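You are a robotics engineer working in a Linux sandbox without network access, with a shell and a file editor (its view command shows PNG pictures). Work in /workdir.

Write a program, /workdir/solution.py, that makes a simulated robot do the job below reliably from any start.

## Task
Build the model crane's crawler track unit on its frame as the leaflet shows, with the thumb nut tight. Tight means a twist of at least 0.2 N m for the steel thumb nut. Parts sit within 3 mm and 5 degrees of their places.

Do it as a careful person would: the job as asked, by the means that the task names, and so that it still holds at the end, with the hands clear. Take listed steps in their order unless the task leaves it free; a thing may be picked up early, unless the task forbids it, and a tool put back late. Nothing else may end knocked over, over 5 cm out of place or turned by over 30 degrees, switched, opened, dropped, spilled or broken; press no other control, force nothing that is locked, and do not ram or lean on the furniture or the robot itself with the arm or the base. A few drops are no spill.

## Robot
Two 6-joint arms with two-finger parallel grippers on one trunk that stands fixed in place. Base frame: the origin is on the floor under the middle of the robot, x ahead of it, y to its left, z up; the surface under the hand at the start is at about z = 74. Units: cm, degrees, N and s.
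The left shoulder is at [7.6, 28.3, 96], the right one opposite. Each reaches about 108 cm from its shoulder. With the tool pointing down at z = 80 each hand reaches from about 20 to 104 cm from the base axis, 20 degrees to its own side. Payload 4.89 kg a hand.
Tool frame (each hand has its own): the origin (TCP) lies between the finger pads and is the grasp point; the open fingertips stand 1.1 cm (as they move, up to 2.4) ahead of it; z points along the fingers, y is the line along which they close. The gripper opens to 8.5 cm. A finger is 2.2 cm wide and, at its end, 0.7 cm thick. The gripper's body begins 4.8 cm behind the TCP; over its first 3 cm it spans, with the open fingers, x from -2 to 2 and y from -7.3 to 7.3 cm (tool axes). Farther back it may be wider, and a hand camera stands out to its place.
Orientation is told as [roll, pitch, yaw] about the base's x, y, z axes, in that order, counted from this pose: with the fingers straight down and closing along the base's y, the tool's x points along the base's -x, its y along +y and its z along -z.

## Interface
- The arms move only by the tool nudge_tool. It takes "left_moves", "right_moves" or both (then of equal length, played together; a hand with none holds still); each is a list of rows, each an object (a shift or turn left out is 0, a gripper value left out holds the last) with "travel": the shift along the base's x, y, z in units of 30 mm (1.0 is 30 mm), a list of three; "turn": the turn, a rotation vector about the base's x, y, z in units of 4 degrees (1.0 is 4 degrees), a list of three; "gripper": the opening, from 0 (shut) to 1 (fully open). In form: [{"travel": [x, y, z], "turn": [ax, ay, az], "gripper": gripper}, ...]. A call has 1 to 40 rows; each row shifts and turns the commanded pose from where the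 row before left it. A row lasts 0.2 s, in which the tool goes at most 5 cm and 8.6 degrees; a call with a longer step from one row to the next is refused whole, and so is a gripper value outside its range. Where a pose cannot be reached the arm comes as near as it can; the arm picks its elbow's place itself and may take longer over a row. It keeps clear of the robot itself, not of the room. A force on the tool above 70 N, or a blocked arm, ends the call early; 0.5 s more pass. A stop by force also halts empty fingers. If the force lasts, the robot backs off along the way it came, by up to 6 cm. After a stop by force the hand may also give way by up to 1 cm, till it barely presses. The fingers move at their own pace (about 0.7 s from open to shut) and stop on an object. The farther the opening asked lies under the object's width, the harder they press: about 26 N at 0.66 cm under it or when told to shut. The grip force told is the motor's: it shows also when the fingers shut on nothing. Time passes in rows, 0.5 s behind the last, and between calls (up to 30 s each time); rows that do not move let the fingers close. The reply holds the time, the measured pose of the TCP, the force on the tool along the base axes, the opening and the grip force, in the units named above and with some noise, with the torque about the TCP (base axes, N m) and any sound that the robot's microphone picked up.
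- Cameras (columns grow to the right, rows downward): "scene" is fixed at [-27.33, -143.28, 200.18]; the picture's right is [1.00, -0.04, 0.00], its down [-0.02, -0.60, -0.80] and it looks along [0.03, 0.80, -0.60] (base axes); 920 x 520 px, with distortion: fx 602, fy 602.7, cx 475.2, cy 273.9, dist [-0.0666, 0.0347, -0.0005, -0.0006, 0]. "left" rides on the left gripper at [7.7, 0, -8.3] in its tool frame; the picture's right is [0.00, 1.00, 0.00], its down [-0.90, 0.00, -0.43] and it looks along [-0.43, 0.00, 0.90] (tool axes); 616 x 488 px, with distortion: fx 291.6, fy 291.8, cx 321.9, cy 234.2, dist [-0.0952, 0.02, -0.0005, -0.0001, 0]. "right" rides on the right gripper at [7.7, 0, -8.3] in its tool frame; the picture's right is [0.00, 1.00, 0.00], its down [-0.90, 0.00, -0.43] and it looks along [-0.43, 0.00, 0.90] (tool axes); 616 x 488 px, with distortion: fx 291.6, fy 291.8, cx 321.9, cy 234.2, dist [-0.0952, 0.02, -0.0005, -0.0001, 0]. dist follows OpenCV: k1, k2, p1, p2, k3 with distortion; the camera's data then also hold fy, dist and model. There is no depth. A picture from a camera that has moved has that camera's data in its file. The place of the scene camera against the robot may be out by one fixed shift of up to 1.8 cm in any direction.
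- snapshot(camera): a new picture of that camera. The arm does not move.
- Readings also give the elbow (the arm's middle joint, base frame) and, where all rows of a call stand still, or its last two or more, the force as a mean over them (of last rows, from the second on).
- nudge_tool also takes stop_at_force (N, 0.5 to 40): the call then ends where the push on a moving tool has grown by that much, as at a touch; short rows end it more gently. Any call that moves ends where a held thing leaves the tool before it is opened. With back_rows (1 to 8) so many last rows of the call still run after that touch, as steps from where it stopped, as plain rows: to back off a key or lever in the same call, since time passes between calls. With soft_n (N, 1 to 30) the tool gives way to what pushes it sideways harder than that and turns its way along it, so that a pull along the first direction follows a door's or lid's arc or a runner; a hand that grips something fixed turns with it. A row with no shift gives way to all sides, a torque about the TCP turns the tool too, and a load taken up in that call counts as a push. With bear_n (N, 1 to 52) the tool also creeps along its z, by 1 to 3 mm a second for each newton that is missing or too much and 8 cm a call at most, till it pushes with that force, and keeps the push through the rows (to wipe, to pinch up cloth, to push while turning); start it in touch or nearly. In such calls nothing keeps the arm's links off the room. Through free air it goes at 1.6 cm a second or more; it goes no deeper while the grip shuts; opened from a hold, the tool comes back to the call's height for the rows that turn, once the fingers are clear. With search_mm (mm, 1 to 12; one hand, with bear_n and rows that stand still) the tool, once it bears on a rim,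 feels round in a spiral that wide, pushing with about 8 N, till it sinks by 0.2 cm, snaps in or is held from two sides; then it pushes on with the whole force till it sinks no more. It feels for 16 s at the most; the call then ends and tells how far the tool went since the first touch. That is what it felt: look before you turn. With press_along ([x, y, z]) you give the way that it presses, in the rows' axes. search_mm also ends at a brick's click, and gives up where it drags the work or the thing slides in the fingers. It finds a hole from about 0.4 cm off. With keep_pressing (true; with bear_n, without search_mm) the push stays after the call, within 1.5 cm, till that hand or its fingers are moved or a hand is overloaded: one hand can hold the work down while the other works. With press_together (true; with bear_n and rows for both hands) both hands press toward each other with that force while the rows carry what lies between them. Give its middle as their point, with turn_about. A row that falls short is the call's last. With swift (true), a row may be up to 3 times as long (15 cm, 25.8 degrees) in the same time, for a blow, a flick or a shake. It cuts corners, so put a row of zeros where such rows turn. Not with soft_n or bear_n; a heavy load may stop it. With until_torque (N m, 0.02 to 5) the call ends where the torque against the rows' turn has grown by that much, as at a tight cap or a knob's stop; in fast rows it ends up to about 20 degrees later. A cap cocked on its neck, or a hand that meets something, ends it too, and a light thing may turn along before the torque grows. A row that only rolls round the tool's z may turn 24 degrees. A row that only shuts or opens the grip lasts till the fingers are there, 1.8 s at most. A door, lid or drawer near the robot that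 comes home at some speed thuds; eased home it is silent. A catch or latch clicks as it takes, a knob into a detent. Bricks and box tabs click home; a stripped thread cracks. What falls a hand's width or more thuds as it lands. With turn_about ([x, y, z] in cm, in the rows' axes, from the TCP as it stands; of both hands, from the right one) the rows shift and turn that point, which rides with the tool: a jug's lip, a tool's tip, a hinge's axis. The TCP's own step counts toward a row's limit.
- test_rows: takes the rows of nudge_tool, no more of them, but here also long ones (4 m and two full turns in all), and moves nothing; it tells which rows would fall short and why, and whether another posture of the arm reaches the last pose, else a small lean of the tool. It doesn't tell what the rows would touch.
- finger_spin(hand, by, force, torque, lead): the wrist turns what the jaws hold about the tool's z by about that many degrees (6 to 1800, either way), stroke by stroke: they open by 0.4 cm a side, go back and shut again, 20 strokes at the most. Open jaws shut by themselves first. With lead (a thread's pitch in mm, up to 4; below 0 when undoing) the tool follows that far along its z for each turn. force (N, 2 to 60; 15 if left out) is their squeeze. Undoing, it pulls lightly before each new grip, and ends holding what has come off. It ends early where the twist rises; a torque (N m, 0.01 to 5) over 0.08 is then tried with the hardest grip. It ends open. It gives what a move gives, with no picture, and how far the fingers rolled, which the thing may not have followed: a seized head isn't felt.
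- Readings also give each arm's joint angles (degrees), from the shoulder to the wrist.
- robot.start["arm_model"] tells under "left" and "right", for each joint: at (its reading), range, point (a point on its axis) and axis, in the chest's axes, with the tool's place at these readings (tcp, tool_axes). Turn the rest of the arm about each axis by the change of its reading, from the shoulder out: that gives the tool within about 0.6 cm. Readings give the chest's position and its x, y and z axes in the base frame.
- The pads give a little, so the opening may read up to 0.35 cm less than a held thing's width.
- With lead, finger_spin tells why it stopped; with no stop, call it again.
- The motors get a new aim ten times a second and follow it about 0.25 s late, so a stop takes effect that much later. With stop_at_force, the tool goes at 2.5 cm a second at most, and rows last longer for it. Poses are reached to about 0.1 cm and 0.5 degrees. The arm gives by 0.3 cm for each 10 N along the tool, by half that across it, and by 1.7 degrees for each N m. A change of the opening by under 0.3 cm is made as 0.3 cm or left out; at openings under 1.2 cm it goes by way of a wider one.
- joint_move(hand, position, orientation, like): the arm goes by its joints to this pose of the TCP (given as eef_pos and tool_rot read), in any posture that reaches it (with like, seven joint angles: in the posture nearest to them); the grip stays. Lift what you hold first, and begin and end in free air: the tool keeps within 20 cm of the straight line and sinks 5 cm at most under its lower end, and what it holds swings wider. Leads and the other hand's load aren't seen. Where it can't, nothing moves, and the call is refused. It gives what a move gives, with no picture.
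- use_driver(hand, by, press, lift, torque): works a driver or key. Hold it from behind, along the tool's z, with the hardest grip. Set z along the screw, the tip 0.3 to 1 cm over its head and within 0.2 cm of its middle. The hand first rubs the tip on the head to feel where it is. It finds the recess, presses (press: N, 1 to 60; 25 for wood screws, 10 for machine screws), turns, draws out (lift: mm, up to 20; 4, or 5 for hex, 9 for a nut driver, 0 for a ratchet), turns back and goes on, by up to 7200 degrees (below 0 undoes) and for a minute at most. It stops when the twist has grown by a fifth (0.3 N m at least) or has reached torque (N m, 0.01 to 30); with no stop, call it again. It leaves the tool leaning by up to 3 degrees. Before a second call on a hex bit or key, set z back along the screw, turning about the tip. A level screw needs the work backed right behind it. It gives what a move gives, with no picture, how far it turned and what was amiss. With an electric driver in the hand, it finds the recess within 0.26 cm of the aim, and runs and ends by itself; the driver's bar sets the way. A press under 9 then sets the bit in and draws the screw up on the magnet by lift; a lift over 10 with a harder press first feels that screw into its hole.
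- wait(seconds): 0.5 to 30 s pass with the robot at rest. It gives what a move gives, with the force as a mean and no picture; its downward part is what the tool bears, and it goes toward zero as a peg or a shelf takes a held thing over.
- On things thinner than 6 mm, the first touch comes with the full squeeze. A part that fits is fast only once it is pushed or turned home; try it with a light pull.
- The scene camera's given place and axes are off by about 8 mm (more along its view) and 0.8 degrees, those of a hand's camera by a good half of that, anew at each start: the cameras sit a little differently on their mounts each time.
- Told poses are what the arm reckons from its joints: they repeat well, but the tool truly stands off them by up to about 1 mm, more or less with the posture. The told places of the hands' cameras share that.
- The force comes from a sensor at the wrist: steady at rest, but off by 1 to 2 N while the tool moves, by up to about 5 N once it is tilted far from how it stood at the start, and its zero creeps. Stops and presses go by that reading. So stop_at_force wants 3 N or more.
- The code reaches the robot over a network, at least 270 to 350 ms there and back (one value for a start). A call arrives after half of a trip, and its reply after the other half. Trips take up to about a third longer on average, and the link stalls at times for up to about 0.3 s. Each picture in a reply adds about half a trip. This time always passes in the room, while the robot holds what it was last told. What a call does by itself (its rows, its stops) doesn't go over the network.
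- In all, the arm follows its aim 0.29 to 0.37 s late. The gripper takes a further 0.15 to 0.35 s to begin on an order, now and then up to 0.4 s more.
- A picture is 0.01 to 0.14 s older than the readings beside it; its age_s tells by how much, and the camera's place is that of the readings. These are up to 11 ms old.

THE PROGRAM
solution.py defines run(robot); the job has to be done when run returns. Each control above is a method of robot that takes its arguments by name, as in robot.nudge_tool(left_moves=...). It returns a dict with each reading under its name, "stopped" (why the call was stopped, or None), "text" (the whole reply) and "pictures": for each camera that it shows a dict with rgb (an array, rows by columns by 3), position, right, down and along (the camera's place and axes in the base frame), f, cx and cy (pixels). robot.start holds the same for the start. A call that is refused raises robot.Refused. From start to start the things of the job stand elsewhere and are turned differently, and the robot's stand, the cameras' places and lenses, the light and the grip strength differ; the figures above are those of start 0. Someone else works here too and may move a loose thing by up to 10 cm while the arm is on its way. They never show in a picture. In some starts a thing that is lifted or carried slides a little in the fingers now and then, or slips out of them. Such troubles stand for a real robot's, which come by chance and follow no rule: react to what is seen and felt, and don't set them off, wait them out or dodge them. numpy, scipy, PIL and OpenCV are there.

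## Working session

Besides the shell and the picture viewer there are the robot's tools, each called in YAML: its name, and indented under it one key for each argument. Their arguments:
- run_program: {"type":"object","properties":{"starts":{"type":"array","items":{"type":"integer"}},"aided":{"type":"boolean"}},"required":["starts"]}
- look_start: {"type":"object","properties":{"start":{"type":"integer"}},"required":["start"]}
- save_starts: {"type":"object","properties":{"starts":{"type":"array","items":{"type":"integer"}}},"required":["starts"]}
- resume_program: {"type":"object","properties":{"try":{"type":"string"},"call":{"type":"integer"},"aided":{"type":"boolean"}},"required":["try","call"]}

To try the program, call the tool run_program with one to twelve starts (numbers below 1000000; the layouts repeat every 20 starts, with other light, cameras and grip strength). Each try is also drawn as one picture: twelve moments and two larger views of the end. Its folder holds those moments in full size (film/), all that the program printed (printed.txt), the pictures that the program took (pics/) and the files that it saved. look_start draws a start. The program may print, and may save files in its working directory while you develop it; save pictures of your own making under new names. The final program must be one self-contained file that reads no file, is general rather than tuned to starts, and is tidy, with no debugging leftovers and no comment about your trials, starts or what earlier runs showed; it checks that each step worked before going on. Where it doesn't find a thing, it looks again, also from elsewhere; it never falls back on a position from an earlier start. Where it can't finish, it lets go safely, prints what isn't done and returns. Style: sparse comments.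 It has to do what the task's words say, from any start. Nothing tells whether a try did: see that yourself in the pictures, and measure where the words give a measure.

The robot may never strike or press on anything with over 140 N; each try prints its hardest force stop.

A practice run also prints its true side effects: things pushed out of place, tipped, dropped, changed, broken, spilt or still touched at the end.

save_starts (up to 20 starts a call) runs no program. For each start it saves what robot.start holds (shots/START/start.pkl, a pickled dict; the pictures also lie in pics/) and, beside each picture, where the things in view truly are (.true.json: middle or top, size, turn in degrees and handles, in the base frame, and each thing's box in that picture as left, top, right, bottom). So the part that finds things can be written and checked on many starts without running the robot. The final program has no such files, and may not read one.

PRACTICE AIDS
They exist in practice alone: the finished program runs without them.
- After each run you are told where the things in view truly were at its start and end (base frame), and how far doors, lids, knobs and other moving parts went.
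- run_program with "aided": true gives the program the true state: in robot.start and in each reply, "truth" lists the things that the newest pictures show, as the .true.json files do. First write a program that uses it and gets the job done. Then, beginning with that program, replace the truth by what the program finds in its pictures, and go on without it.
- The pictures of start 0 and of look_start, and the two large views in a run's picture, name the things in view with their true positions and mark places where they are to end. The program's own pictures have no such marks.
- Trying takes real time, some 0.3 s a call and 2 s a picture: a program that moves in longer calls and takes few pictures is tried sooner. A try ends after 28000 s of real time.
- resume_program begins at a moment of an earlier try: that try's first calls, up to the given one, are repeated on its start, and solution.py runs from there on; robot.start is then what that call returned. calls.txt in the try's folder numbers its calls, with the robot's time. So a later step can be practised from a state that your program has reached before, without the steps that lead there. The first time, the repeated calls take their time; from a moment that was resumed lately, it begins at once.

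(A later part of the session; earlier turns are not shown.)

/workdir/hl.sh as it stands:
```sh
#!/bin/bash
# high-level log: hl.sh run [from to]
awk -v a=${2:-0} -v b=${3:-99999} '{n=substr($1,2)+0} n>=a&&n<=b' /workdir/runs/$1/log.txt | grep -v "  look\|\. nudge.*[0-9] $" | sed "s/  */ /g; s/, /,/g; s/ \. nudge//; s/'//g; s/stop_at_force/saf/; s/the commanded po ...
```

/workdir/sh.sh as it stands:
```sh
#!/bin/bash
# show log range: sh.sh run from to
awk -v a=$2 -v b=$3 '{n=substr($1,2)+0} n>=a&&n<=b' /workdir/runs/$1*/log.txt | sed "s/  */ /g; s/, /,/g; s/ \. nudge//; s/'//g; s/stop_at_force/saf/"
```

```bash
cd /workdir
./sh.sh 009_start2 136 156 | grep -v "look\|refine" | cut -c1-230; ./hl.sh 009_start2 157 190 | grep "locate\|find_p" | cut -c1-330;  ./hl.sh 009_start17 143 185 | grep -v "refine meas"| cut -c1-200; ./hl.sh 009_start9 152 192 | grep -v "refine meas"| cut -c1-200
```

```text
[137 341] l [46.83,18.23,82.5] [-0.2,-24.9,-0.1] F [1.2,-0.4,0.7] M [0.06,0.21,0.02] w 8.53 0.0 
[138 341] locate (road wheel [46.89 18.362 75.477] n=[56.9 0.7] yaw=12.2 s=0.54) -> road wheel [46.717 18.394 75.629] n=[-57.3 -1. ] yaw=-87.9 s=0.80 
[138 341] plan_pick -> ([45.252 18.495 77.106] n=[-28.4 -3.7] yaw=-3.7,4.600) 
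[139 345] l [43.77,18.53,79.65] [-5.7,-29.5,3.4] F [1.6,-1.1,-0.3] M [0.14,0.17,0.07] w 4.6 0.0 
[141 348] l {saf: 6} [45.27,18.23,77.12] [-5.7,-29.5,3.4] F [1.4,-0.1,0.3] M [0.02,0.21,-0.01] w 4.6 0.1 
[142 350] l [45.37,18.55,77.11] [-5.7,-29.5,3.4] F [1.7,-0.7,0.3] M [0.11,0.24,0.03] w 4.6 0.1 
[143 352] l [45.37,18.54,77.1] [-5.6,-29.5,3.8] F [1.7,-1.3,-0.5] M [0.16,0.17,0.06] w 3.33 38.2 
[144 354] l [45.17,18.55,77.82] [-5.6,-29.5,3.8] F [1.8,-0.4,-0.4] M [0.06,0.22,-0.01] w 3.33 37.8 
[144 354] pick -> True 
[145 354] HELD road wheel [-0.489 0. 1.982] n=[-49.7 -0.4] yaw=-36.1 s=0.80 => road wheel [-0.418 0.037 1.843] n=[-50.5 -0.3] yaw=-36.1 s=0.83 False
[145 354] insert (step3) -> False 
[145 354] plan_lay_down -> [51.257 25.077 77.51 ] n=[-46.9 18.5] yaw=159.3 
[146 360] l [50.66,24.32,79.86] [20.7,56.5,-134.9] F [1.6,0.7,0.6] M [-0.09,0.19,0.02] w 0.0 29.7 [stopped in row 26 (left hand): the held thing left the tool; the commanded pose is now the measured one]
[146 360] carry -> False 
[146 360] lay_down -> None 
[146 360] attempt (step3) -> None 
[147 368] l [54.81,24.58,83.44] [-0.1,0.0,-0.2] F [0.0,0.1,-0.2] M [-0.02,-0.01,0.0] w 8.47 0.2 
[149 371] l [51.84,24.57,84.05] [-0.2,-25.0,-0.2] F [1.6,-0.5,0.0] M [0.07,0.21,0.01] w 8.47 0.0 
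[151 376] l [52.24,25.02,84.07] [-0.1,-20.2,49.6] F [0.8,-0.1,0.1] M [-0.01,0.09,0.04] w 8.47 0.1 
[153 382] l [52.26,24.15,84.05] [0.0,-20.1,-50.3] F [0.9,-1.1,0.5] M [0.18,0.15,0.0] w 8.47 0.1 
[154 382] locate (road wheel [51.99 24.683 76.989] n=[-2.2 11.8] yaw=-171.8 s=0.83) -> None cpu5
[155 389] l [51.99,14.88,83.43] [-0.1,0.0,-0.2] F [0.0,-0.2,0.2] M [0.04,0.0,0.0] w 8.47 0.0 
[162 404] locate (road [49.17 15.00 76.96] n=[57. 1.7] yaw=64.1 s=0.37) -> None cpu6
[181 442] find_parts -> ((track [68.09 11.51 76.23] n=[-1.5 0.4] yaw=-0.2 s=0.66,guard plate [62.09 -5.38 76.34] n=[-0.1 0.1] yaw=89.8 s=0.86,road [52.32 21.68 76.27] n=[0.1 0.1] yaw=18.5 s=0.90,nut [ 55.06 -11.78 75.97] n=[0. 0.1] yaw=7.6 s=0.77),(nut [49.71 
[186 466] locate (road [52.32 21.68 76.27] n=[0.1 0.1] yaw=18.5 s=0.90) -> road [52.32 21.71 76.26] n=[-0. 0.1] yaw=18.6 s=0.91 
[143 325] refine inspect sprocket [-0.09 6.23 0.97] n=[-0.6 -0.4] yaw=-179.5 s=0.91
[143 325] refine inspect idler [ 0.06 -6.31 0.92] n=[ 0.1 -0.5] yaw=10.3 s=0.91
[143 325] refine inspect road [-0.53 2.05 0.92] n=[-0.5 0.5] yaw=-29.6 s=0.89
[143 325] refine inspect road [-0.47 -2.17 0.92] n=[-0.4 0.2] yaw=39.7 s=0.87
[143 325] inspect -> None 
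[143 325] attempt (step3) -> None 
[147 332] locate (track [83.10 -8.47 76.22] n=[-1.5 -0.6] yaw=0.3 s=0.66) -> track [83.09 -8.50 76.26] n=[-1.1 0.1] yaw=0.1 s=0.74 
[147 332] plan_pick -> ([83.06 -8.5 77.65] n=[-1.1 -0.1] yaw=-90.1,6.60) 
[149 339] refine pick track [10.45 0.08 0.35] n=[-1.1 -0.1] yaw=0.7 s=0.03
[149 339] pick -> False 
[149 339] attempt (step4) -> None 
[157 359] locate (track [83.09 -8.50 76.26] n=[-1.1 0.1] yaw=0.1 s=0.74) -> None cpu7
[176 396] find_parts -> ((track [81.37 1.14 76.18] n=[-1.8 -0.2] yaw=0.1 s=0.67,guard plate [ 77.14 -25.30 76.34 ] n=[-0.1 -0.1] yaw=90.0 s=0.89,nut [ 62.03 -21.98 74.63] n=[ 0.1 -0.1] yaw=-17.6 s=0.8
[180 407] locate (track [81.37 1.14 76.18] n=[-1.8 -0.2] yaw=0.1 s=0.67) -> track [81.33 1.13 76.16] n=[-1.1 -0.2] yaw=0.2 s=0.80 
[180 407] plan_pick -> ([81.30 1.12 77.55] n=[-1.1 0.2] yaw=89.8,6.60) 
[183 416] refine pick track [8.76 9.59 0.37] n=[-0.8 -0.3] yaw=-0.2 s=0.72
[152 372] pick -> True 
[153 372] HELD track [-0.02 0. 1.36] n=[0.2 0.1] yaw=90.0 s=0.84 => track [-0.00 0.01 1.38] n=[0.3 0.2] yaw=90.0 s=0.72 True
[153 372] plan_seat -> [-0. -0. 0.9] n=[0. 0.] yaw=0.0 
[154 376] l [68.85,14.5,81.2] [0.5,-0.2,-89.4] F [-0.3,0.0,0.0] M [0.01,-0.03,0.0] w 3.0 1.5 [stopped in row 6 (left hand): the held thing left the tool; 
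[154 376] carry -> False 
[154 376] insert (step4) -> False 
[154 376] attempt (step4) -> None 
[162 396] locate (track [68.87 14.49 76.92] n=[-0.3 -0.1] yaw=0.6 s=0.72) -> None cpu8
[181 437] find_parts -> ((track [72.52 19.20 76.25] n=[-0.7 -0. ] yaw=1.1 s=0.74,guard plate [ 66.97 -10.21 76.55] n=[-0. -0.2] yaw=90.0 s=0.88,nut [52.02 -3.39 75.29] n=[-57.3 -0.5] yaw=-49.2 s=0.66)
[186 470] locate (track [72.52 19.20 76.25] n=[-0.7 -0. ] yaw=1.1 s=0.74) -> track [72.51 19.21 76.25] n=[-0.7 0. ] yaw=1.1 s=0.84 
[186 470] plan_pick -> ([72.5 19.21 77.64] n=[-0.7 -0. ] yaw=88.9,6.60) 
[188 477] refine pick track [10.04 12.71 0.39] n=[-0.4 -0.2] yaw=1.1 s=0.79
[192 486] pick -> True 
```

```bash
cd /workdir && ls && wc -l src/*.py && cat build.py && cat src/d_job.py
```

```text
base.py
build.py
chk.py
dev
hl.sh
m.png
m2.png
mont.py
pics
runs
sh.sh
shots
solution.py
src
start0
truth_all.txt
truthlist.py
  295 src/a_geometry.py
  204 src/b_vision.py
  164 src/bb_finding.py
  138 src/c_arm.py
  461 src/d_job.py
 1262 total
import glob,sys
s=''.join(open(f).read() for f in sorted(glob.glob('/workdir/src/*.py')))
if sys.argv[1:]!=['final']:
    s+=open('/workdir/dev/hooks.py').read()
    for a in sys.argv[1:]: s+=open(f'/workdir/dev/x_{a}.py').read()
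compile(s,'solution.py','exec')
open('/workdir/solution.py','w').write(s)

# ---------------------------------------------------------------- the job

class Step:
    """A part's place in the frame, and the height of the top that it first meets on its way down."""

    def __init__(self, shape, middle, entry, above=0.22):
        self.shape, self.middle, self.above = shape, np.array(middle), above
        self.rise = entry - (middle[2] - shape.height / 2)

    def is_met(self, pose):
        off = pose.p - self.middle
        turn = 0 if self.shape.is_round else wrap(bearing(pose.R[:, 0]), self.shape.period)
        return np.linalg.norm(off[:2]) < 0.25 and -0.3 < off[2] < self.above and pose.tilt < 4 and abs(turn) < 5


NUT_STEP = Step(NUT, (1.1, 0, 3.35), 3.8, above=0.9)
GUARD_STEP = Step(GUARD, (0.5, 0, 2.25), 3.8)
STEPS = [Step(SPROCKET, (0, SPAN, 0.9), 2.5), Step(IDLER, (0, -SPAN, 0.9), 2.5),
         Step(ROAD_WHEEL, (-0.5, 2.1, 0.9), 1.7), Step(ROAD_WHEEL, (-0.5, -2.1, 0.9), 1.7),
         Step(TRACK, (0, 0, 0.9), 1.8), GUARD_STEP, NUT_STEP]
PITCH_MM = 1.0
TORQUE = 0.35


def grip_pose(shape, turn, slant=0.0, slide=0.0):
    """The tool's pose in a part's axes, with the lowest corner of the pads just above the underside."""
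    R, side = rot(EY * slant) @ TOOL_DOWN, np.copysign(1.0, slant)
    out = PAD * (1 - abs(slant) / 45) if abs(slant) < 45 else max(0.0, 0.3 - 2 * PAD * R[0, 0] - shape.half[0])
    corner = np.array([side * out, 0, min(0.25, shape.height / 5) - shape.height / 2])
    tool = Pose(corner + side * PAD * R[:, 0] - fingertip(shape.width) * R[:, 2], R)
    return Pose(EY * slide, rot(UP * turn)) @ tool


class Builder:
    def __init__(self, robot):
        self.robot = robot
        self.arms = [Arm(robot, side) for side in ("left", "right")]
        self.arm = None
        self.loose = []
        self.doubtful = []
        self.fitted = {}
        self.held = None
        self.failed = []
        self.tight = False

    @property
    def frame(self):
        return self.arm.frame

    def unit(self):
        return [Body(FRAME, self.frame)] + [body.on(self.frame) for body in self.fitted.values()]

    def bodies(self, but=None):
        return self.unit() + [body for body in self.loose if body is not but]

    def use(self, arm):
        """Parks every other arm."""
        for other in self.arms:
            if other is not arm and np.linalg.norm(other.aim.p - other.rest.p) > 2:
                other.go(other.aim + UP * max(0.0, other.rest.p[2] - 10 - other.aim.p[2]), other.rest)
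        self.arm = arm

    def nearest_arm(self, *points):
        return min(self.arms, key=lambda arm: max(np.linalg.norm((p - arm.shoulder)[:2]) for p in points))

    # ------------------------------------------------------------ room to move

    def room(self, P, but=None):
        return clearance(P[P[:, 2] < max(self.frame.p[2] + 6.5, P[:, 2].min() + 0.1)], self.bodies(but)).min()

    def overhang(self, tool, hand):
        """How far hand and wrist reach out behind and beside the board, where tall things stand."""
        x, y, z = self.frame.local(np.vstack([tool(hand), self.arm.wrist_points(tool)])).T
        z = z - BOARD_LOW[2]
        behind = np.minimum(x - BOARD_HIGH[0] - 0.45 * z - 0.5, 29 - z)
        beside = np.minimum(np.abs(y) - BOARD_HIGH[1] - 0.5 * z - 3.5, 15 - z)
        return max(0.0, behind.max(), 0.5 * beside.max())

    def awkwardness(self, tool, hand, but=None):
        P = tool(hand)
        if not self.arm.reaches(tool) or self.room(P, but) < 0.04:
            return np.inf
        tips = P[hand[:, 2] > 0.5] + UP * 0.7
        squeeze = max(0, 0.8 - self.room(tips, but)) + max(0, 1.5 - self.room(tool(WRIST), but))
        turn = abs(self.arm.angles(tool)[0] - bearing(self.arm.stretch(tool)))
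        failures = sum(np.linalg.norm(tool(PALM) - old(PALM), axis=1).max() < 2.5 for old in self.failed)
        return 100 * squeeze + 40 * self.overhang(tool, hand) + turn / 20 + max(0, turn - 125) / 2 + 30 * failures

    def choose(self, options, but=None):
        """The handiest of the options (cost, tool pose, opening), or None."""
        hands = {opening: hand_points(opening) for opening in {option[2] for option in options}}
        least, choice = np.inf, None
        for cost, tool, opening in sorted(options, key=lambda option: option[0]):
            if cost >= least:
                break
            cost += self.awkwardness(tool, hands[opening], but)
            if cost < least:
                least, choice = cost, (tool, opening)
        return choice

    def raised(self, pose, points, height):
        return pose + UP * max(0.0, self.frame.p[2] + height - pose(points)[:, 2].min())

    def travel(self, goal, opening=None):
        """Takes the empty hand over everything to the goal."""
        route = [self.raised(pose, hand_points(MAX_OPENING), 6.0) for pose in (self.arm.aim, goal)]
        return self.arm.go(*route, goal, opening=opening)

    # ------------------------------------------------------------ looking

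    def find_frame(self, height=76.0):
        P = plan_points((30, -50), (100, 50), height, 0.5)
        views = [View(self.robot.start["pictures"][arm.side]) for arm in self.arms]
        wood = P[np.any([view.colours["wood"][view.pixels(P)] & view.shows(P) for view in views], 0)]
        targets = [np.array([x, y, height]) for x in (58, 72) for y in (0, 25, -25)]
        if len(wood) > 200:
            targets.insert(0, np.array([np.percentile(wood[:, 0], 30), np.median(wood[:, 1]), height]))
        for target in targets:
            self.use(self.nearest_arm(target))
            self.arm.go(self.arm.viewpoint(target, 30, TOOL_DOWN, 8))
            frame = spot_frame(self.arm.look(), height)
            if frame:
                return frame.pose
        raise Stuck("the frame was not found")

    def calibrate(self, arm, frame):
        """Measures the frame, and how the arm's camera sits, from all round."""
        self.use(arm)
        ahead = bearing(frame.p - arm.shoulder)
        across = ahead + wrap(bearing(frame.R[:, 0]) - ahead, 180)
        out = rot(UP * ahead) @ -EY
        round_trip = [(across, 0 * out, 20, 4), (across, 26 * out, 19, 8), (ahead + 45, 24 * rot(UP * 55) @ out, 19, 12),
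                      (ahead + 110, 0 * out, 17, 15), (ahead - 110, 0 * out, 17, 15),
                      (ahead - 45, 24 * rot(UP * -55) @ out, 19, 12), (across, 0 * out, 16.5, 22)]
        for farther in (0, 1.5, 3):
            views = []
            for heading, lean, distance, aside in round_trip:
                arm.go(arm.viewpoint(frame.p, distance + farther, attitude(heading, lean), aside), hold=3)
                views.append(arm.look())
            mount, body = max((calibrate(views, frame.turned(UP * a)) for a in (0, 180)), key=lambda fit: fit[1].score)
            if body.score > 0.6:
                arm.mount, arm.frame = mount, body.pose
                return
        raise Stuck("the frame could not be measured")

    def survey(self, spread=1.0):
        """Looks over the board and round it for the loose parts."""
        rows = spread * np.array([-22.0, -9.0, 4.0])
        spots = [self.frame([x, 18 * spread * k, 26.5]) for k in (-1, 0, 1) for x in (rows if k else rows[::-1])]
        views = []
        for spot in spots if self.nearest_arm(spots[0]) is self.arm else spots[::-1]:
            self.use(self.nearest_arm(spot))
            self.travel(self.arm.viewpoint(spot, 0, attitude(bearing(self.frame.R[:, 0]))), MAX_OPENING)
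            views.append(self.arm.look())
        shapes = [step.shape for step in STEPS if step not in self.fitted]
        self.loose, self.doubtful = find_parts(shapes, views, self.frame, self.unit())

    def close_views(self, target, shape):
        """Yields views of the target, each from another side."""
        arm, hand = self.arm, hand_points(MAX_OPENING)
        for turn, pitch in ((0, 0), (0, -25), (50, -20), (-50, -20), (110, -15), (-110, -15)):
            R = attitude(bearing(self.frame.R[:, 0]) + turn) @ rot(EY * pitch)
            for distance in np.arange(19 if shape.is_long else 15.5, 28, 2):
                goal = arm.viewpoint(target, distance, R, 10 if shape.is_long else 18)
                if arm.reaches(goal) and self.room(goal(hand)) > 1.5 and self.overhang(goal, hand) == 0:
                    self.travel(goal, MAX_OPENING)
                    yield arm.look()
                    break

    def locate(self, guess):
        """Measures a part from close by; None if it is not there."""
        more, views = self.close_views(guess.pose.p, guess.shape), []
        body = Body(guess.shape, guess.pose, 0.0)
        for _ in range(2):
            views += islice(more, 2)
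            if views:
                body = fit(guess.shape, guess.pose, views, self.frame, self.bodies(guess))
            if body.score > SURE:
                break
        (self.loose if guess in self.loose else self.doubtful).remove(guess)
        return body if body.score > LIKELY else None

    def seek(self, step):
        place = self.frame(step.middle)
        for spread in (None, 1.0, 0.7, 1.4):
            if spread:
                self.survey(spread)
            for guess in self.loose + self.doubtful:
                if guess.shape is step.shape:
                    self.use(self.nearest_arm(guess.pose.p, place))
                    body = self.locate(guess)
                    if body:
                        return body
        raise Stuck(f"the {step.shape.name} was not found")

    def inspect(self, latest):
        """Looks at the unit; a part that is not in its place counts as loose again."""
        views = list(islice(self.close_views(self.frame(UP * 1.5), TRACK), 2))
        for step in [latest] if GUARD_STEP in self.fitted else list(self.fitted):
            body = self.fitted.pop(step).on(self.frame)
            seen = refine(respin(body, views) if step.shape.is_round else body, views, self.bodies(), SNUG)
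            if step.is_met(self.frame.inverse() @ seen.pose) and seen.score > (LIKELY if step is latest else 0.3):
                self.fitted[step] = seen.on(self.frame.inverse())
            else:
                self.loose.insert(0, body)

    # ------------------------------------------------------------ picking

    def plan_pick(self, body):
        shape, options = body.shape, []
        turns = (90, 270) if shape.is_long else range(15, 360, 30) if shape is SPROCKET else range(0, 360, 10)
        slides = (0, 1.5, -1.5, 3, -3) if shape.is_long else (0,)
        slants = (0,) if body.pose.tilt < 10 else (0, 15, -15, 25, -25, 35, -35, 45, -45, 53, -53, 60, -60)
        for flip, turn, slide, slant in product((0, 180), turns, slides, slants):
            tool = body.pose @ Pose(R=rot(EX * flip)) @ grip_pose(shape, turn, slant, slide)
            if tool.R[2, 2] < 0 and tool.tilt < 50:
                cost = tool.tilt ** 2 / 40 + 15 * abs(slide) + (30 + slant ** 2 / 80 if slant else 0)
                cost += 1000 * (flip and shape.has_top)
                options += [(cost, tool, shape.width + 1.2), (cost + 40, tool, shape.width + 0.6)]
        return self.choose(options, body)

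    def pick(self, body):
        arm, shape, plan = self.arm, body.shape, self.plan_pick(body)
        if not plan:
            return False
        tool, opening = plan
        ahead = tool.R[:, 2]
        self.failed.append(tool)
        if not self.travel(tool + -3.0 * ahead, opening):
            return False
        seen = refine(body, [arm.look()], self.bodies(body), np.array([0.2, 0.2, 0.01, 0.1, 0.1, 2]))
        if seen.score < 0.3:
            return False
        if seen.score > LIKELY:
            tool, body.pose = tool + (seen.pose.p - body.pose.p), seen.pose
        arm.feel(tool.p - arm.aim.p, 0.4)
        if arm.reading["stopped"]:
            arm.move(arm.aim + -0.15 * ahead)
        if (tool.p - arm.tool.p) @ ahead < shape.height / 3:
            arm.trim(tool)
            self.held = body.on(arm.tool.inverse())
            self.held.pose.p[1] = 0
            arm.grip(0)
            if self.holding():
                self.failed.pop()
                self.loose.remove(body)
                arm.move(arm.aim + (0.4 * UP - 0.4 * ahead), step=0.4)
                return self.holding()
            self.loose.pop(0)
        arm.grip(opening)
        arm.move(arm.aim + -3.5 * ahead, step=1.0)
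        return False

    def holding(self):
        """Checks the grip. A part that has left it is looked for below the hand."""
        if self.held and not -0.7 < self.arm.opening - self.held.shape.width < 0.4:
            lost, self.held = self.held.on(self.arm.tool), None
            lost.pose.p[2] = min(lost.pose.p[2], self.frame.p[2] + 1)
            self.loose.insert(0, lost)
        return self.held is not None

    def measure_held(self):
        """Measures how the part sits in the hand; True if it sits square enough to be fitted."""
        view, shape = self.arm.look(), self.held.shape
        tool, sigma = view.tool, np.array([0.3, 0.03, 0.05, 0.3, 3, 3])
        if self.held.pose.R[2, 2] > 0 and not shape.has_top:
            self.held.pose = self.held.pose @ Pose(R=rot(EX * 180))
        start = self.held.on(tool)
        seen = refine(start, [view], (), sigma, tool.R)
        if seen.score < 0.85:
            poses = [(start.pose + tool.R[:, 2] * z).turned(tool.R[:, 1] * a)
                     for z in np.arange(-0.4, 1.3, 0.2) for a in np.arange(-24, 25, 2 if shape.is_long else 4)]
            slid = search(shape, poses, np.arange(-1.2, 1.2, 0.04)[:, None] * tool.R[:, 0], [view], 3)
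            slid = best([refine(body, [view], (), sigma * (1, 1, 4, 1, 1, 1), tool.R) for body in slid])
            seen = slid if slid.score > seen.score + 0.04 else seen
        if seen.score > 0.4:
            self.held = seen.on(tool.inverse())
        return seen.score > 0.4 and self.held.pose.tilt < 8

    # ------------------------------------------------------------ placing

    def carry(self, goal):
        """Takes the held part to the goal, just clear of what lies on the way."""
        arm = self.arm
        points = np.vstack([self.held.pose(self.held.shape.hull), hand_points(arm.opening)])
        start, end = (self.raised(pose, points, 1.7) for pose in (arm.aim, goal))
        route = [start] + arm.path(start, end, 1.0)
        lifts = [next((z for z in np.arange(0, 8, 0.4) if self.room(pose(points) + UP * z) > 0.6), 8.0) for pose in route]
        route = [pose + UP * z for pose, z in zip(route, maximum_filter1d(lifts, 7))]
        arrived = arm.go(*route[:-1:2], route[-1], step=2.5)
        if self.holding() and not arrived:
            self.failed.append(goal)
        return self.holding() and arrived

    def release(self):
        """Lets go and backs away; returns the part where it was left."""
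        arm, body, self.held = self.arm, self.held.on(self.arm.tool), None
        arm.grip(body.shape.width + 0.7)
        arm.move(arm.aim + (UP - 2.5 * arm.aim.R[:, 2]), step=0.7)
        return body

    def plan_lay_down(self):
        shape, now = self.held.shape, self.held.on(self.arm.tool).pose
        level = rot(swing(now.R[:, 2], -np.sign(self.held.pose.R[2, 2]) * UP)) @ now.R
        patch = grid(shape.radius + 2.5, 0.5)
        spots = plan_points(BOARD_LOW + 4, BOARD_HIGH - 3.9, BOARD_HIGH[2] + shape.height / 2, 2.0).reshape(-1, 3)
        spots = sorted(self.frame(spots), key=lambda spot: np.linalg.norm(spot - now.p))
        for margin, spot in product((2.5, 1.0), spots):
            footprint = patch[shape.distance(patch) < margin]
            options = []
            for turn in range(-180, 180, 15):
                place = Pose(spot, rot(UP * turn) @ level)
                tool = place @ self.held.pose.inverse() + UP * 0.5
                if self.room(place(footprint) + UP * (0.4 - shape.height / 2)) > 0.3:
                    options.append((abs(turn) / 10 - 30 * tool.R[:, 2] @ self.frame.R[:, 0], tool, shape.width + 0.7))
            plan = self.choose(options)
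            if plan and self.awkwardness(plan[0], hand_points(plan[1])) < 25:
                return plan[0] + UP * -0.5
        raise Stuck(f"there is no room to lay the {shape.name} down")

    def lay_down(self):
        """Lays the held part flat on a free spot of the board."""
        for _ in range(4):
            goal = self.plan_lay_down()
            if self.carry(goal):
                self.arm.feel(goal.p - self.arm.aim.p - 0.3 * UP, 0.25)
                if self.holding() and self.arm.tool.p[2] < goal.p[2] + 1.0:
                    self.loose.insert(0, self.release())
            if not self.holding():
                return
            self.failed.append(goal)
        raise Stuck(f"the {self.held.shape.name} could not be laid down")

    def plan_seat(self, step):
        """The part's pose in the frame that leaves the hand most room."""
        shape, grip = step.shape, self.held.pose.inverse()
        way_up = np.eye(3) if self.held.pose.R[2, 2] < 0 else rot(EX * 180)
        seats = [Pose(step.middle, rot(UP * a) @ way_up) for a in range(0, 360, 5 if shape.is_round else shape.period)]
        plan = self.choose([(0, self.frame @ seat @ grip, shape.width + 0.7) for seat in seats])
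        return plan and self.frame.inverse() @ plan[0] @ self.held.pose

    def insert(self, step):
        """Lowers the held part into its place; True once it is there."""
        arm = self.arm
        seat = self.measure_held() and self.plan_seat(step)
        if not seat or not self.carry(self.frame @ seat @ self.held.pose.inverse()):
            return False
        for width in (2, 3, 4):
            if not (self.holding() and self.measure_held()):
                return False
            home = self.frame @ seat @ self.held.pose.inverse()
            hover = home + UP * (step.rise + 0.3)
            arm.move(hover + UP * max(0.0, arm.aim.p[2] - hover.p[2]), hover, step=0.4)
            arm.trim(hover)
            if self.holding():
                arm.feel(UP * -(step.rise + 0.4), 0.1)
            if self.holding() and arm.tool.p[2] - home.p[2] > max(0.3, step.above):
                arm.wriggle(width)
            if self.holding() and arm.tool.p[2] - home.p[2] < max(0.4, step.above):
                return True
            if self.holding():
                arm.move(hover + UP * 0.3, step=0.3)
        return False

    def attempt(self, step):
        body = self.seek(step)
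        if step.is_met(self.frame.inverse() @ body.pose):
            self.fitted[step] = body.on(self.frame.inverse())
            return
        self.loose.insert(0, body)
        if self.pick(body) and self.insert(step):
            self.fitted[step] = self.release().on(self.frame.inverse())
            self.inspect(step)
        elif self.holding():
            self.lay_down()

    # ------------------------------------------------------------ tightening

    def nut_height(self):
        """Measures how far the nut stands above its seat; None if it is not seen on the stud."""
        view, nut = self.arm.look(), self.fitted.pop(NUT_STEP)
        upright = Pose(NUT_STEP.middle, np.eye(3) if nut.pose.R[2, 2] > 0 else rot(EX * 180))
        rough = search(NUT, [self.frame @ (upright + UP * z) for z in np.arange(-0.2, 1.2, 0.05)], grid(0.04, 0.04), [view], 1)
        seen = refine(rough[0], [view], self.bodies(), np.array([0.03, 0.03, 0.3, 0.3, 0.3, 1]))
        self.fitted[NUT_STEP] = seen.on(self.frame.inverse()) if seen.score > 0.4 else nut
        return self.frame.local(seen.pose.p)[2] - NUT_STEP.middle[2] if seen.score > 0.4 else None

    def tighten(self):
        """Runs the nut down until it has stopped on its seat twice at the full torque."""
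        arm, stops = self.arm, 0
        heading = bearing(self.frame.R.T @ (self.frame.p - arm.shoulder))
        for _ in range(14):
            nut = Pose([*NUT_STEP.middle[:2], max(self.fitted[NUT_STEP].pose.p[2], NUT_STEP.middle[2] + 0.15)])
            goal = self.frame @ nut @ grip_pose(NUT, heading + 60) + UP * 0.1
            if np.linalg.norm(goal.p - arm.aim.p) > 1:
                self.travel(goal + UP * 2.5, NUT.width + 1.3)
                arm.feel(UP * -2.5, 0.4)
            else:
                arm.move(goal)
            if np.linalg.norm(goal.p - arm.tool.p) > 0.4:
                break
            arm.trim(goal)
            stopped = arm.spin(by=520, lead=PITCH_MM, torque=TORQUE)
            height = self.nut_height()
            if height is None:
                break
            stops = stops + 1 if stopped else 0
            if stops == 2 and height < 0.25:
                self.tight = True
                break
            if stops == 2:
                arm.spin(by=-200, lead=-PITCH_MM, force=30)
                stops = 0
        arm.grip(NUT.width + 1.3)
        arm.move(arm.aim + UP * 3.5, step=0.7)
        self.inspect(NUT_STEP)

    # ------------------------------------------------------------ the whole

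    def build(self):
        frame = self.find_frame()
        for arm in sorted(self.arms, key=lambda arm: arm is not self.arm):
            self.calibrate(arm, frame)
            frame = arm.frame
        self.survey()
        tries = dict.fromkeys([*STEPS, None], 0)
        while self.undone():
            step = next((step for step in STEPS if step not in self.fitted), None)
            tries[step] += 1
            self.tight = False
            if step and tries[step] <= 12:
                self.attempt(step)
            elif not step and tries[step] <= 4:
                self.tighten()
            else:
                raise Stuck("repeated attempts failed")

    def undone(self):
        parts = [f"fit the {step.shape.name}" for step in STEPS if step not in self.fitted]
        return parts + ([] if self.tight else ["tighten the thumb nut"])

    def finish(self):
        """Sets down whatever is still held and takes both hands clear."""
        if self.held:
            self.arm.feel(UP * -8, 0.25)
            self.release()
        self.use(None)


def run(robot):
    builder = Builder(robot)
    for stage in (builder.build, builder.finish):
        try:
            stage()
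        except (Stuck, robot.Refused) as trouble:
            print(f"Stopped: {trouble}.")
    if builder.undone():
        print("Not done: " + ", ".join(builder.undone()) + ".")
    else:
        print("The track unit is built and the thumb nut is tight.")
```

```bash
cd /workdir && cat src/c_arm.py && cat src/a_geometry.py
```

```text
# ---------------------------------------------------------------- the arms

def attitude(heading, lean=(0, 0, 0)):
    return rot(lean) @ rot(UP * heading) @ TOOL_DOWN


class Arm:
    WRIST_BEHIND = 24.2
    REACH = 90.5
    CAMERA = np.array([7.7, 0.0, -8.3])
    STILL = {"travel": [0.0, 0.0, 0.0]}

    def __init__(self, robot, side):
        self.robot, self.side, self.reading = robot, side, robot.start
        chest = Pose(robot.start["chest position"], np.array(robot.start["chest axes"], float).T)
        self.shoulder = chest(robot.start["arm_model"][side]["point"][0])
        self.rest = Pose(chest([42.0, 45.0 if side == "left" else -45.0, 9.0]), TOOL_DOWN)
        self.aim = self.tool
        self.mount = Pose()
        self.sittings = []
        self.frame = None

    def read(self, name):
        return np.array(self.reading[f"{self.side}_{name}"], float)

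    @property
    def tool(self):
        R = Rotation.from_euler("xyz", self.read("tool_rot"), degrees=True).as_matrix()
        return Pose(self.read("eef_pos"), R @ TOOL_DOWN)

    @property
    def opening(self):
        return float(self.read("gripper_width"))

    @property
    def force(self):
        return self.read("wrist_force")

    def stretch(self, pose):
        """From the shoulder to the wrist."""
        return pose.p - self.WRIST_BEHIND * pose.R[:, 2] - self.shoulder

    def angles(self, pose):
        """Heading, counted the way the wrist turns, and lean."""
        lean = swing(-UP, pose.R[:, 2])
        middle = bearing(self.stretch(pose))
        return middle + wrap(bearing(-rot(-lean) @ pose.R[:, 0]) - middle), lean

    def wrist_points(self, pose):
        """Points round the wrist's joints, which stand out to the arm's own side."""
        stretch = self.stretch(pose)
        ahead = unit(stretch * (1, 1, 0))
        out = np.cross(UP, ahead) * np.sign(self.shoulder[1])
        ring = polar(6.0, np.arange(0, 360, 45)) @ (ahead, UP)
        return np.vstack([self.shoulder + stretch + out * aside + ring for aside in (-6, 6, 19)])

    def reaches(self, pose):
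        stretch = self.stretch(pose)
        return 28 < np.linalg.norm(stretch) < self.REACH and abs(self.angles(pose)[0] - bearing(stretch)) < 152

    def play(self, rows, **options):
        for k in range(0, len(rows), 40):
            self.reading = self.robot.nudge_tool(**{self.side + "_moves": rows[k:k + 40]}, **options)
            if self.reading["stopped"]:
                self.aim = self.tool
                return False
        return True

    def path(self, start, goal, step):
        (h0, lean0), (h1, lean1) = self.angles(start), self.angles(goal)
        turn = abs(h1 - h0) + np.linalg.norm(lean1 - lean0)
        n = int(max(np.linalg.norm(goal.p - start.p) / step, turn / min(8.0, 4 * step))) + 1
        return [Pose(start.p + t * (goal.p - start.p), attitude(h0 + t * (h1 - h0), lean0 + t * (lean1 - lean0)))
                for t in np.arange(1, n + 1) / n]

    def move(self, *goals, step=4.0, opening=None, hold=2, **options):
        """Moves through the goals; False if the move was stopped."""
        poses = [self.aim]
        for goal in goals:
            poses += self.path(poses[-1], goal, step)
        rows = [{"travel": ((b.p - a.p) / 3).tolist(), "turn": (rotvec(b.R @ a.R.T) / 4).tolist()}
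                for a, b in zip(poses, poses[1:])]
        if opening is not None:
            rows[0]["gripper"] = float(opening / MAX_OPENING)
        self.aim = goals[-1]
        return self.play(rows + [self.STILL] * hold, **options)

    def go(self, *goals, **options):
        """A move through free air, repeated once if the tool ends off its goal."""
        for route in (goals, goals[-1:]):
            if not self.move(*route, **options):
                return False
            off = self.aim.inverse() @ self.tool
            if np.linalg.norm(off.p) < 0.25 and np.linalg.norm(rotvec(off.R)) < 0.8:
                return True
            self.aim = self.tool
        return False

    def trim(self, goal):
        """Corrects the aim once if the tool stands beside the goal."""
        off = goal.p - self.tool.p
        off -= goal.R[:, 2] * (off @ goal.R[:, 2])
        if 0.06 < np.linalg.norm(off) < 0.5:
            self.move(self.aim + off)

    def feel(self, shift, step):
        """Moves by the shift, or until a touch has been felt twice."""
        goal, opening = self.aim + shift, self.opening
        if not self.move(goal, step=step, stop_at_force=6) and self.opening > opening - 0.5:
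            self.move(goal, step=min(step, 0.15), stop_at_force=6)

    def wriggle(self, width_mm):
        """Presses lightly and feels round until the held part sinks."""
        self.play([self.STILL] * 10, bear_n=8, search_mm=width_mm)
        self.aim = self.tool

    def grip(self, opening):
        return self.play([{"gripper": float(min(1.0, opening / MAX_OPENING))}] + [self.STILL] * 2)

    def spin(self, **options):
        """True if the twist rose to the torque asked for."""
        self.reading = self.robot.finger_spin(hand=self.side, **options)
        self.aim = self.tool
        return "torque asked" in self.reading["text"]

    def look(self):
        view = View(self.robot.snapshot(camera=self.side)["pictures"][self.side], self.mount)
        sitting = view.told.inverse() @ self.tool
        self.sittings.append(np.r_[sitting.p, rotvec(sitting.R)])
        usual = np.median(self.sittings, 0)
        view.mask_hand(view.told @ Pose(usual[:3], rot(usual[3:])), self.opening)
        return view

    def viewpoint(self, target, distance, R, aside=18.0):
        """The tool pose whose camera has the target so many degrees off the tool's axis."""
        return Pose(target - R @ (distance * rot(-EY * aside) @ UP + self.CAMERA), R)

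"""Builds the model crane's crawler track unit. Lengths are in cm, forces in N."""
from functools import cached_property
from itertools import islice, product

import cv2
import numpy as np
from scipy.ndimage import maximum_filter1d
from scipy.optimize import least_squares
from scipy.spatial.transform import Rotation

EX, EY, UP = np.eye(3)
TOOL_DOWN = np.diag([-1.0, 1.0, -1.0])


class Stuck(Exception):
    """A step cannot be finished."""


# ---------------------------------------------------------------- geometry

def unit(v):
    return v / np.maximum(np.linalg.norm(v, axis=-1, keepdims=True), 1e-12)


def rot(degrees):
    return cv2.Rodrigues(np.radians(np.asarray(degrees, float)))[0]


def rotvec(R):
    return Rotation.from_matrix(R).as_rotvec(degrees=True)


def wrap(angle, period=360.0):
    return (angle + period / 2) % period - period / 2


def bearing(v):
    return np.degrees(np.arctan2(v[1], v[0]))


def swing(a, b):
    """The shortest rotation vector that takes direction a to direction b."""
    axis = np.cross(a, b)
    return unit(axis) * np.degrees(np.arctan2(np.linalg.norm(axis), a @ b))


class Pose:
    def __init__(self, p=(0, 0, 0), R=None):
        self.p = np.array(p, float)
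        self.R = np.eye(3) if R is None else R

    def __call__(self, points):
        return np.asarray(points) @ self.R.T + self.p

    def __matmul__(self, other):
        return Pose(self(other.p), self.R @ other.R)

    def __add__(self, shift):
        return Pose(self.p + shift, self.R)

    def local(self, points):
        return (points - self.p) @ self.R

    def inverse(self):
        return Pose(-self.p @ self.R, self.R.T)

    def turned(self, degrees):
        return Pose(self.p, rot(degrees) @ self.R)

    @property
    def tilt(self):
        return np.degrees(np.arccos(min(1.0, abs(self.R[2, 2]))))


def polar(radius, degrees):
    a = np.radians(degrees)
    return np.stack([radius * np.cos(a), radius * np.sin(a)], -1)


def circle(radius, x=0.0, y=0.0, sides=12):
    return polar(radius, np.linspace(0, 360, max(sides, int(30 * radius)), endpoint=False)) + (x, y)


def rectangle(a, b, x=0.0, y=0.0):
    return np.array([(a, b), (-a, b), (-a, -b), (a, -b)]) + (x, y)


def oval(radius, half):
    end = polar(radius, np.linspace(0, 180, 25)) + (0, half)
    return np.vstack([end, -end])


def toothed(tooth, count):
    return np.vstack([np.array(tooth) @ rot(UP * 360 * k / count)[:2, :2].T for k in range(count)])


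def cleated(radius, half, rise, width, count):
    run = 2 * half + np.pi * radius
    points = []
    for s in np.arange(count // 2) * 2 * run / count:
        out = polar(1.0, np.degrees(max(s - 2 * half, 0) / radius))
        foot = radius * out + (0, min(s, 2 * half) - half)
        side = width / 2 * np.array([-out[1], out[0]])
        points += [foot - side, foot - side + rise * out, foot + side + rise * out, foot + side]
    return np.vstack([points, -np.array(points)])


def along(loop, z=0.0, spacing=0.28):
    """Points and tangents along a closed polygon."""
    points, tangents = [], []
    for a, b in zip(loop, np.roll(loop, -1, 0)):
        n = int(np.ceil(np.linalg.norm(b - a) / spacing))
        points += [(*(a + (b - a) * (k + 0.5) / n), z) for k in range(n)]
        tangents += [(*unit(b - a), 0.0)] * n
    return np.array(points), np.array(tangents)


def joined(edges):
    return tuple(np.vstack([np.empty((0, 3))] + [edge[k] for edge in edges]) for k in (0, 1))


def box_distance(P, low, high):
    q = np.maximum(np.array(low) - P, P - np.array(high))
    return np.linalg.norm(np.maximum(q, 0), axis=-1) + np.minimum(q.max(-1), 0)


def extruded(across, above):
    return np.hypot(np.maximum(across, 0), np.maximum(above, 0)) + np.minimum(np.maximum(across, above), 0)


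# ---------------------------------------------------------------- the kit

class Shape:
    """A flat part: an outline with holes, drawn out along z to both sides of its origin.

    The outline shows as an edge at the two levels. The collar is a loop on the underside.
    """
    CELL = 0.025

    def __init__(self, name, height, outline, holes, period, colour, levels=None, collar=()):
        self.name, self.height, self.period, self.colour = name, height, period, colour
        self.levels = levels or (height / 2, -height / 2)
        self.has_top = bool(collar)
        self.half = np.abs(outline).max(0)
        self.radius = np.linalg.norm(outline, axis=1).max()
        self.width = 2 * self.half[0]
        self.is_long = self.half[1] > 2 * self.half[0]
        self.is_round = not self.is_long and np.allclose(np.linalg.norm(outline, axis=1), self.radius)
        loops = [along(hole[::-1]) for hole in holes]
        self.walls = joined([along(outline)] + [loop for loop in loops if len(loop[0]) > 20])
        bores = [loop for loop in loops if len(loop[0]) <= 20]
        self.faces = {1: joined(bores), -1: joined(bores + [along(loop) for loop in collar])}
        self.hull = np.vstack([along(outline, z)[0] for z in np.linspace(self.levels[0], self.levels[-1], 3)]
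                              + [along(loop, z)[0] for loop in holes + [*collar] for z in (-height / 2, height / 2)])
        self.corner = -self.half - 2.0
        image = np.zeros((-2 * self.corner[::-1] / self.CELL).astype(int) + 1, np.uint8)
        cv2.fillPoly(image, [np.rint((p - self.corner) / self.CELL).astype(np.int32) for p in [outline] + holes], 1)
        outside, inside = (cv2.distanceTransform(m, cv2.DIST_L2, 5) for m in (1 - image, image))
        self.field = (outside - inside).T * self.CELL

    def distance(self, P):
        near = np.clip(P[..., :2], self.corner, -self.corner - self.CELL)
        cell = np.rint((near - self.corner) / self.CELL).astype(int)
        across = self.field[cell[..., 0], cell[..., 1]] + np.linalg.norm(P[..., :2] - near, axis=-1)
        return extruded(across, np.abs(P[..., 2]) - self.height / 2)

    def edges(self, eye):
        """Points and tangents of the edges that show from the eye."""
        side = 1 if eye[2] > 0 else -1
        near, far = self.levels[::side]
        points, tangents = self.walls
        facing = (unit(eye - points) * np.cross(tangents, UP)).sum(1)
        shown = [(near, (facing < 0.005) | (facing > 0.09)), (far, facing > 0.09)]
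        edges = [(points[part] + UP * z, tangents[part]) for z, part in shown]
        if abs(unit(eye)[2]) > 0.3:
            edges.append((self.faces[side][0] + UP * side * self.height / 2, self.faces[side][1]))
        away = np.linalg.norm(eye[:2])
        if self.is_round and away > 0.4 * np.linalg.norm(eye) + self.radius:
            graze = np.degrees(np.arccos(self.radius / away))
            for xy in polar(self.radius, bearing(eye) + np.array([-graze, graze])):
                edges.append(([(*xy, z) for z in np.linspace(near, far, 8)[1:-1]], [UP] * 6))
        return joined(edges)


def wheel(name, radius, colour):
    holes = [circle(0.413)] + [circle(0.119 * radius, *xy) for xy in polar(0.58 * radius, np.arange(0, 360, 60))]
    return Shape(name, 1.8, circle(radius), holes, 60, colour, levels=(0.8, -0.8))


SPAN = 6.3
BOARD_LOW, BOARD_HIGH = np.array([-9.0, -26.0, -1.9]), np.array([16.0, 26.0, -0.6])
SPROCKET = Shape("drive sprocket", 1.8, toothed([(1.78, -0.29), (2.2, -0.157), (2.2, 0.157), (1.78, 0.29)], 12),
                 [rectangle(0.468, 0.468)], 90, "orange")
IDLER = wheel("idler wheel", 2.2, "yellow")
ROAD_WHEEL = wheel("road wheel", 1.7, "grey")
TRACK = Shape("crawler track", 1.8, cleated(2.58, SPAN, 0.12, 0.5, 46), [oval(2.235, SPAN)], 180, "black")
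GUARD = Shape("guard plate", 0.8, rectangle(1.4, 7.2),
              [circle(0.33, -0.5, SPAN), circle(0.33, -0.5, -SPAN), circle(0.33, 0.6, 0)], 360, "green")
NUT = Shape("thumb nut", 1.4, circle(1.275), [circle(0.312, sides=20)], 0, "grey",
            levels=(0.7, -0.4), collar=[circle(0.9)])


class FrameShape:
    """The frame on its board. Its origin is on the plate's top, x points to the stud and y to the square shaft."""
    name, colour, radius = "track frame", "green", np.inf
    # x, y, top, radius, radius of the bright end face
    POSTS = [(-0.5, -2.1, 1.7, 0.4, 0.285), (-0.5, 2.1, 1.7, 0.4, 0.285), (0, -SPAN, 2.5, 0.3, 0.185),
             (0, SPAN, 2.5, 0.3, 0.185), (1.1, 0, 3.8, 0.3, 0.2),
             (0, -SPAN, 1.85, 0.4, 0), (0, SPAN, 1.85, 0.46, 0), (1.1, 0, 1.85, 0.6, 0)]
    # x, y, top, half length, half width
    BLOCKS = ([(x, y, -0.1, 0.6, 1.4) for x in (-3.45, 3.45) for y in (-4.2, 4.2)]
              + [(0, y, -0.1, 1.4, 0.6) for y in (-9.7, 9.7)] + [(x, -16.8, 0.0, 0.4, 2.2) for x in (0, 9)])

    def __init__(self):
        faces = [along(circle(face, x, y), top) for x, y, top, _, face in self.POSTS if face]
        self.points, self.tangents = joined([along(oval(2.797, SPAN), spacing=0.5)] + faces)

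    def distance(self, P):
        x, y, z = np.moveaxis(P, -1, 0)
        low, high = y.min() - 4, y.max() + 4
        plate = extruded(np.hypot(x, np.maximum(np.abs(y) - SPAN, 0)) - 2.8, z)
        posts = [extruded(np.hypot(x - a, y - b) - r, z - top) for a, b, top, r, _ in self.POSTS if low < b < high]
        blocks = [extruded(extruded(abs(x - a) - u, abs(y - b) - v), z - top)
                  for a, b, top, u, v in self.BLOCKS if low < b < high]
        return np.min([plate, z - BOARD_LOW[2], box_distance(P, BOARD_LOW, BOARD_HIGH)] + posts + blocks, 0)

    def edges(self, eye):
        facing = ((eye - self.points) * np.cross(self.tangents, UP)).sum(1)
        shown = (facing < 0) | (self.points[:, 2] > 0)
        return self.points[shown], self.tangents[shown]


FRAME = FrameShape()


class Body:
    """A shape at a pose, with the share of its edges that the pictures bore out."""

    def __init__(self, shape, pose, score=1.0):
        self.shape, self.pose, self.score = shape, pose, score

    def distance(self, P):
        return self.shape.distance(self.pose.local(P))

    def on(self, carrier):
        return Body(self.shape, carrier @ self.pose, self.score)


def clearance(P, bodies, limit=2.0):
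    """Distance from each point to the nearest body, up to the limit."""
    distance = np.full(P.shape[:-1], limit)
    for body in bodies:
        near = np.linalg.norm(P - body.pose.p, axis=-1) < body.shape.radius + 0.3 + limit
        if near.any():
            distance[near] = np.minimum(distance[near], body.distance(P[near]))
    return distance


# ---------------------------------------------------------------- the hand

MAX_OPENING = 8.5
PAD = 1.1


def fingertip(opening):
    """How far the fingertips stand ahead of the TCP."""
    return np.sqrt(5.75 ** 2 - (opening / 2 - 0.57) ** 2) - 3.3


def slab(first, second, n=5):
    """Points that fill the solid between two sections (z, x from, x to, y from, y to)."""
    u, v, w = np.mgrid[0:1:n * 1j, 0:1:n * 1j, 0:1:n * 1j].reshape(3, -1, 1)
    s = np.array(first) * (1 - u) + np.array(second) * u
    return np.c_[s[:, 1:2] * (1 - v) + s[:, 2:3] * v, s[:, 3:4] * (1 - w) + s[:, 4:5] * w, s[:, 0]]


def finger_slabs(opening):
    a, tip = opening / 2, fingertip(opening)
    # Pad, inner link and outer link, as sections (z, half width, inner y, outer y).
    links = [[(tip, PAD, a, a + 0.75), (tip - 1.8, PAD, a, a + 0.85), (tip - 3.75, PAD, a, a + 1.3)],
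             [(tip - 3.8, 1.95, a + 0.15, a + 1.5), (-7.8, 1.95, 0.7, 2.2)],
             [(tip - 4.2, 1.35, a + 1, a + 3.1), (-4.8, 1.35, a, 0.6 * a + 4.8), (-7.8, 1.35, 2, 0.3 * a + 5.8)]]
    return [slab((z0, -x0, x0, s * in0, s * out0), (z1, -x1, x1, s * in1, s * out1))
            for link in links for (z0, x0, in0, out0), (z1, x1, in1, out1) in zip(link, link[1:]) for s in (-1, 1)]


PALM = slab((-5.4, -2, 2, -2.5, 2.5), (-7.8, -3.5, 3.5, -4, 4))
WRIST = np.vstack([PALM, slab((-7.3, 6.3, 10.2, -2.2, 2.2), (-11.5, 6.3, 10.2, -2.2, 2.2)),
                   slab((-7.5, -5.5, 3.8, -3.8, 3.8), (-18, -4.5, 4.5, -4.5, 4.5)),
                   slab((-18, -5, 5, -5, 5), (-30, -5.5, 5.5, -5.5, 5.5))])


def hand_points(opening):
    return np.vstack(finger_slabs(opening) + [WRIST])
```

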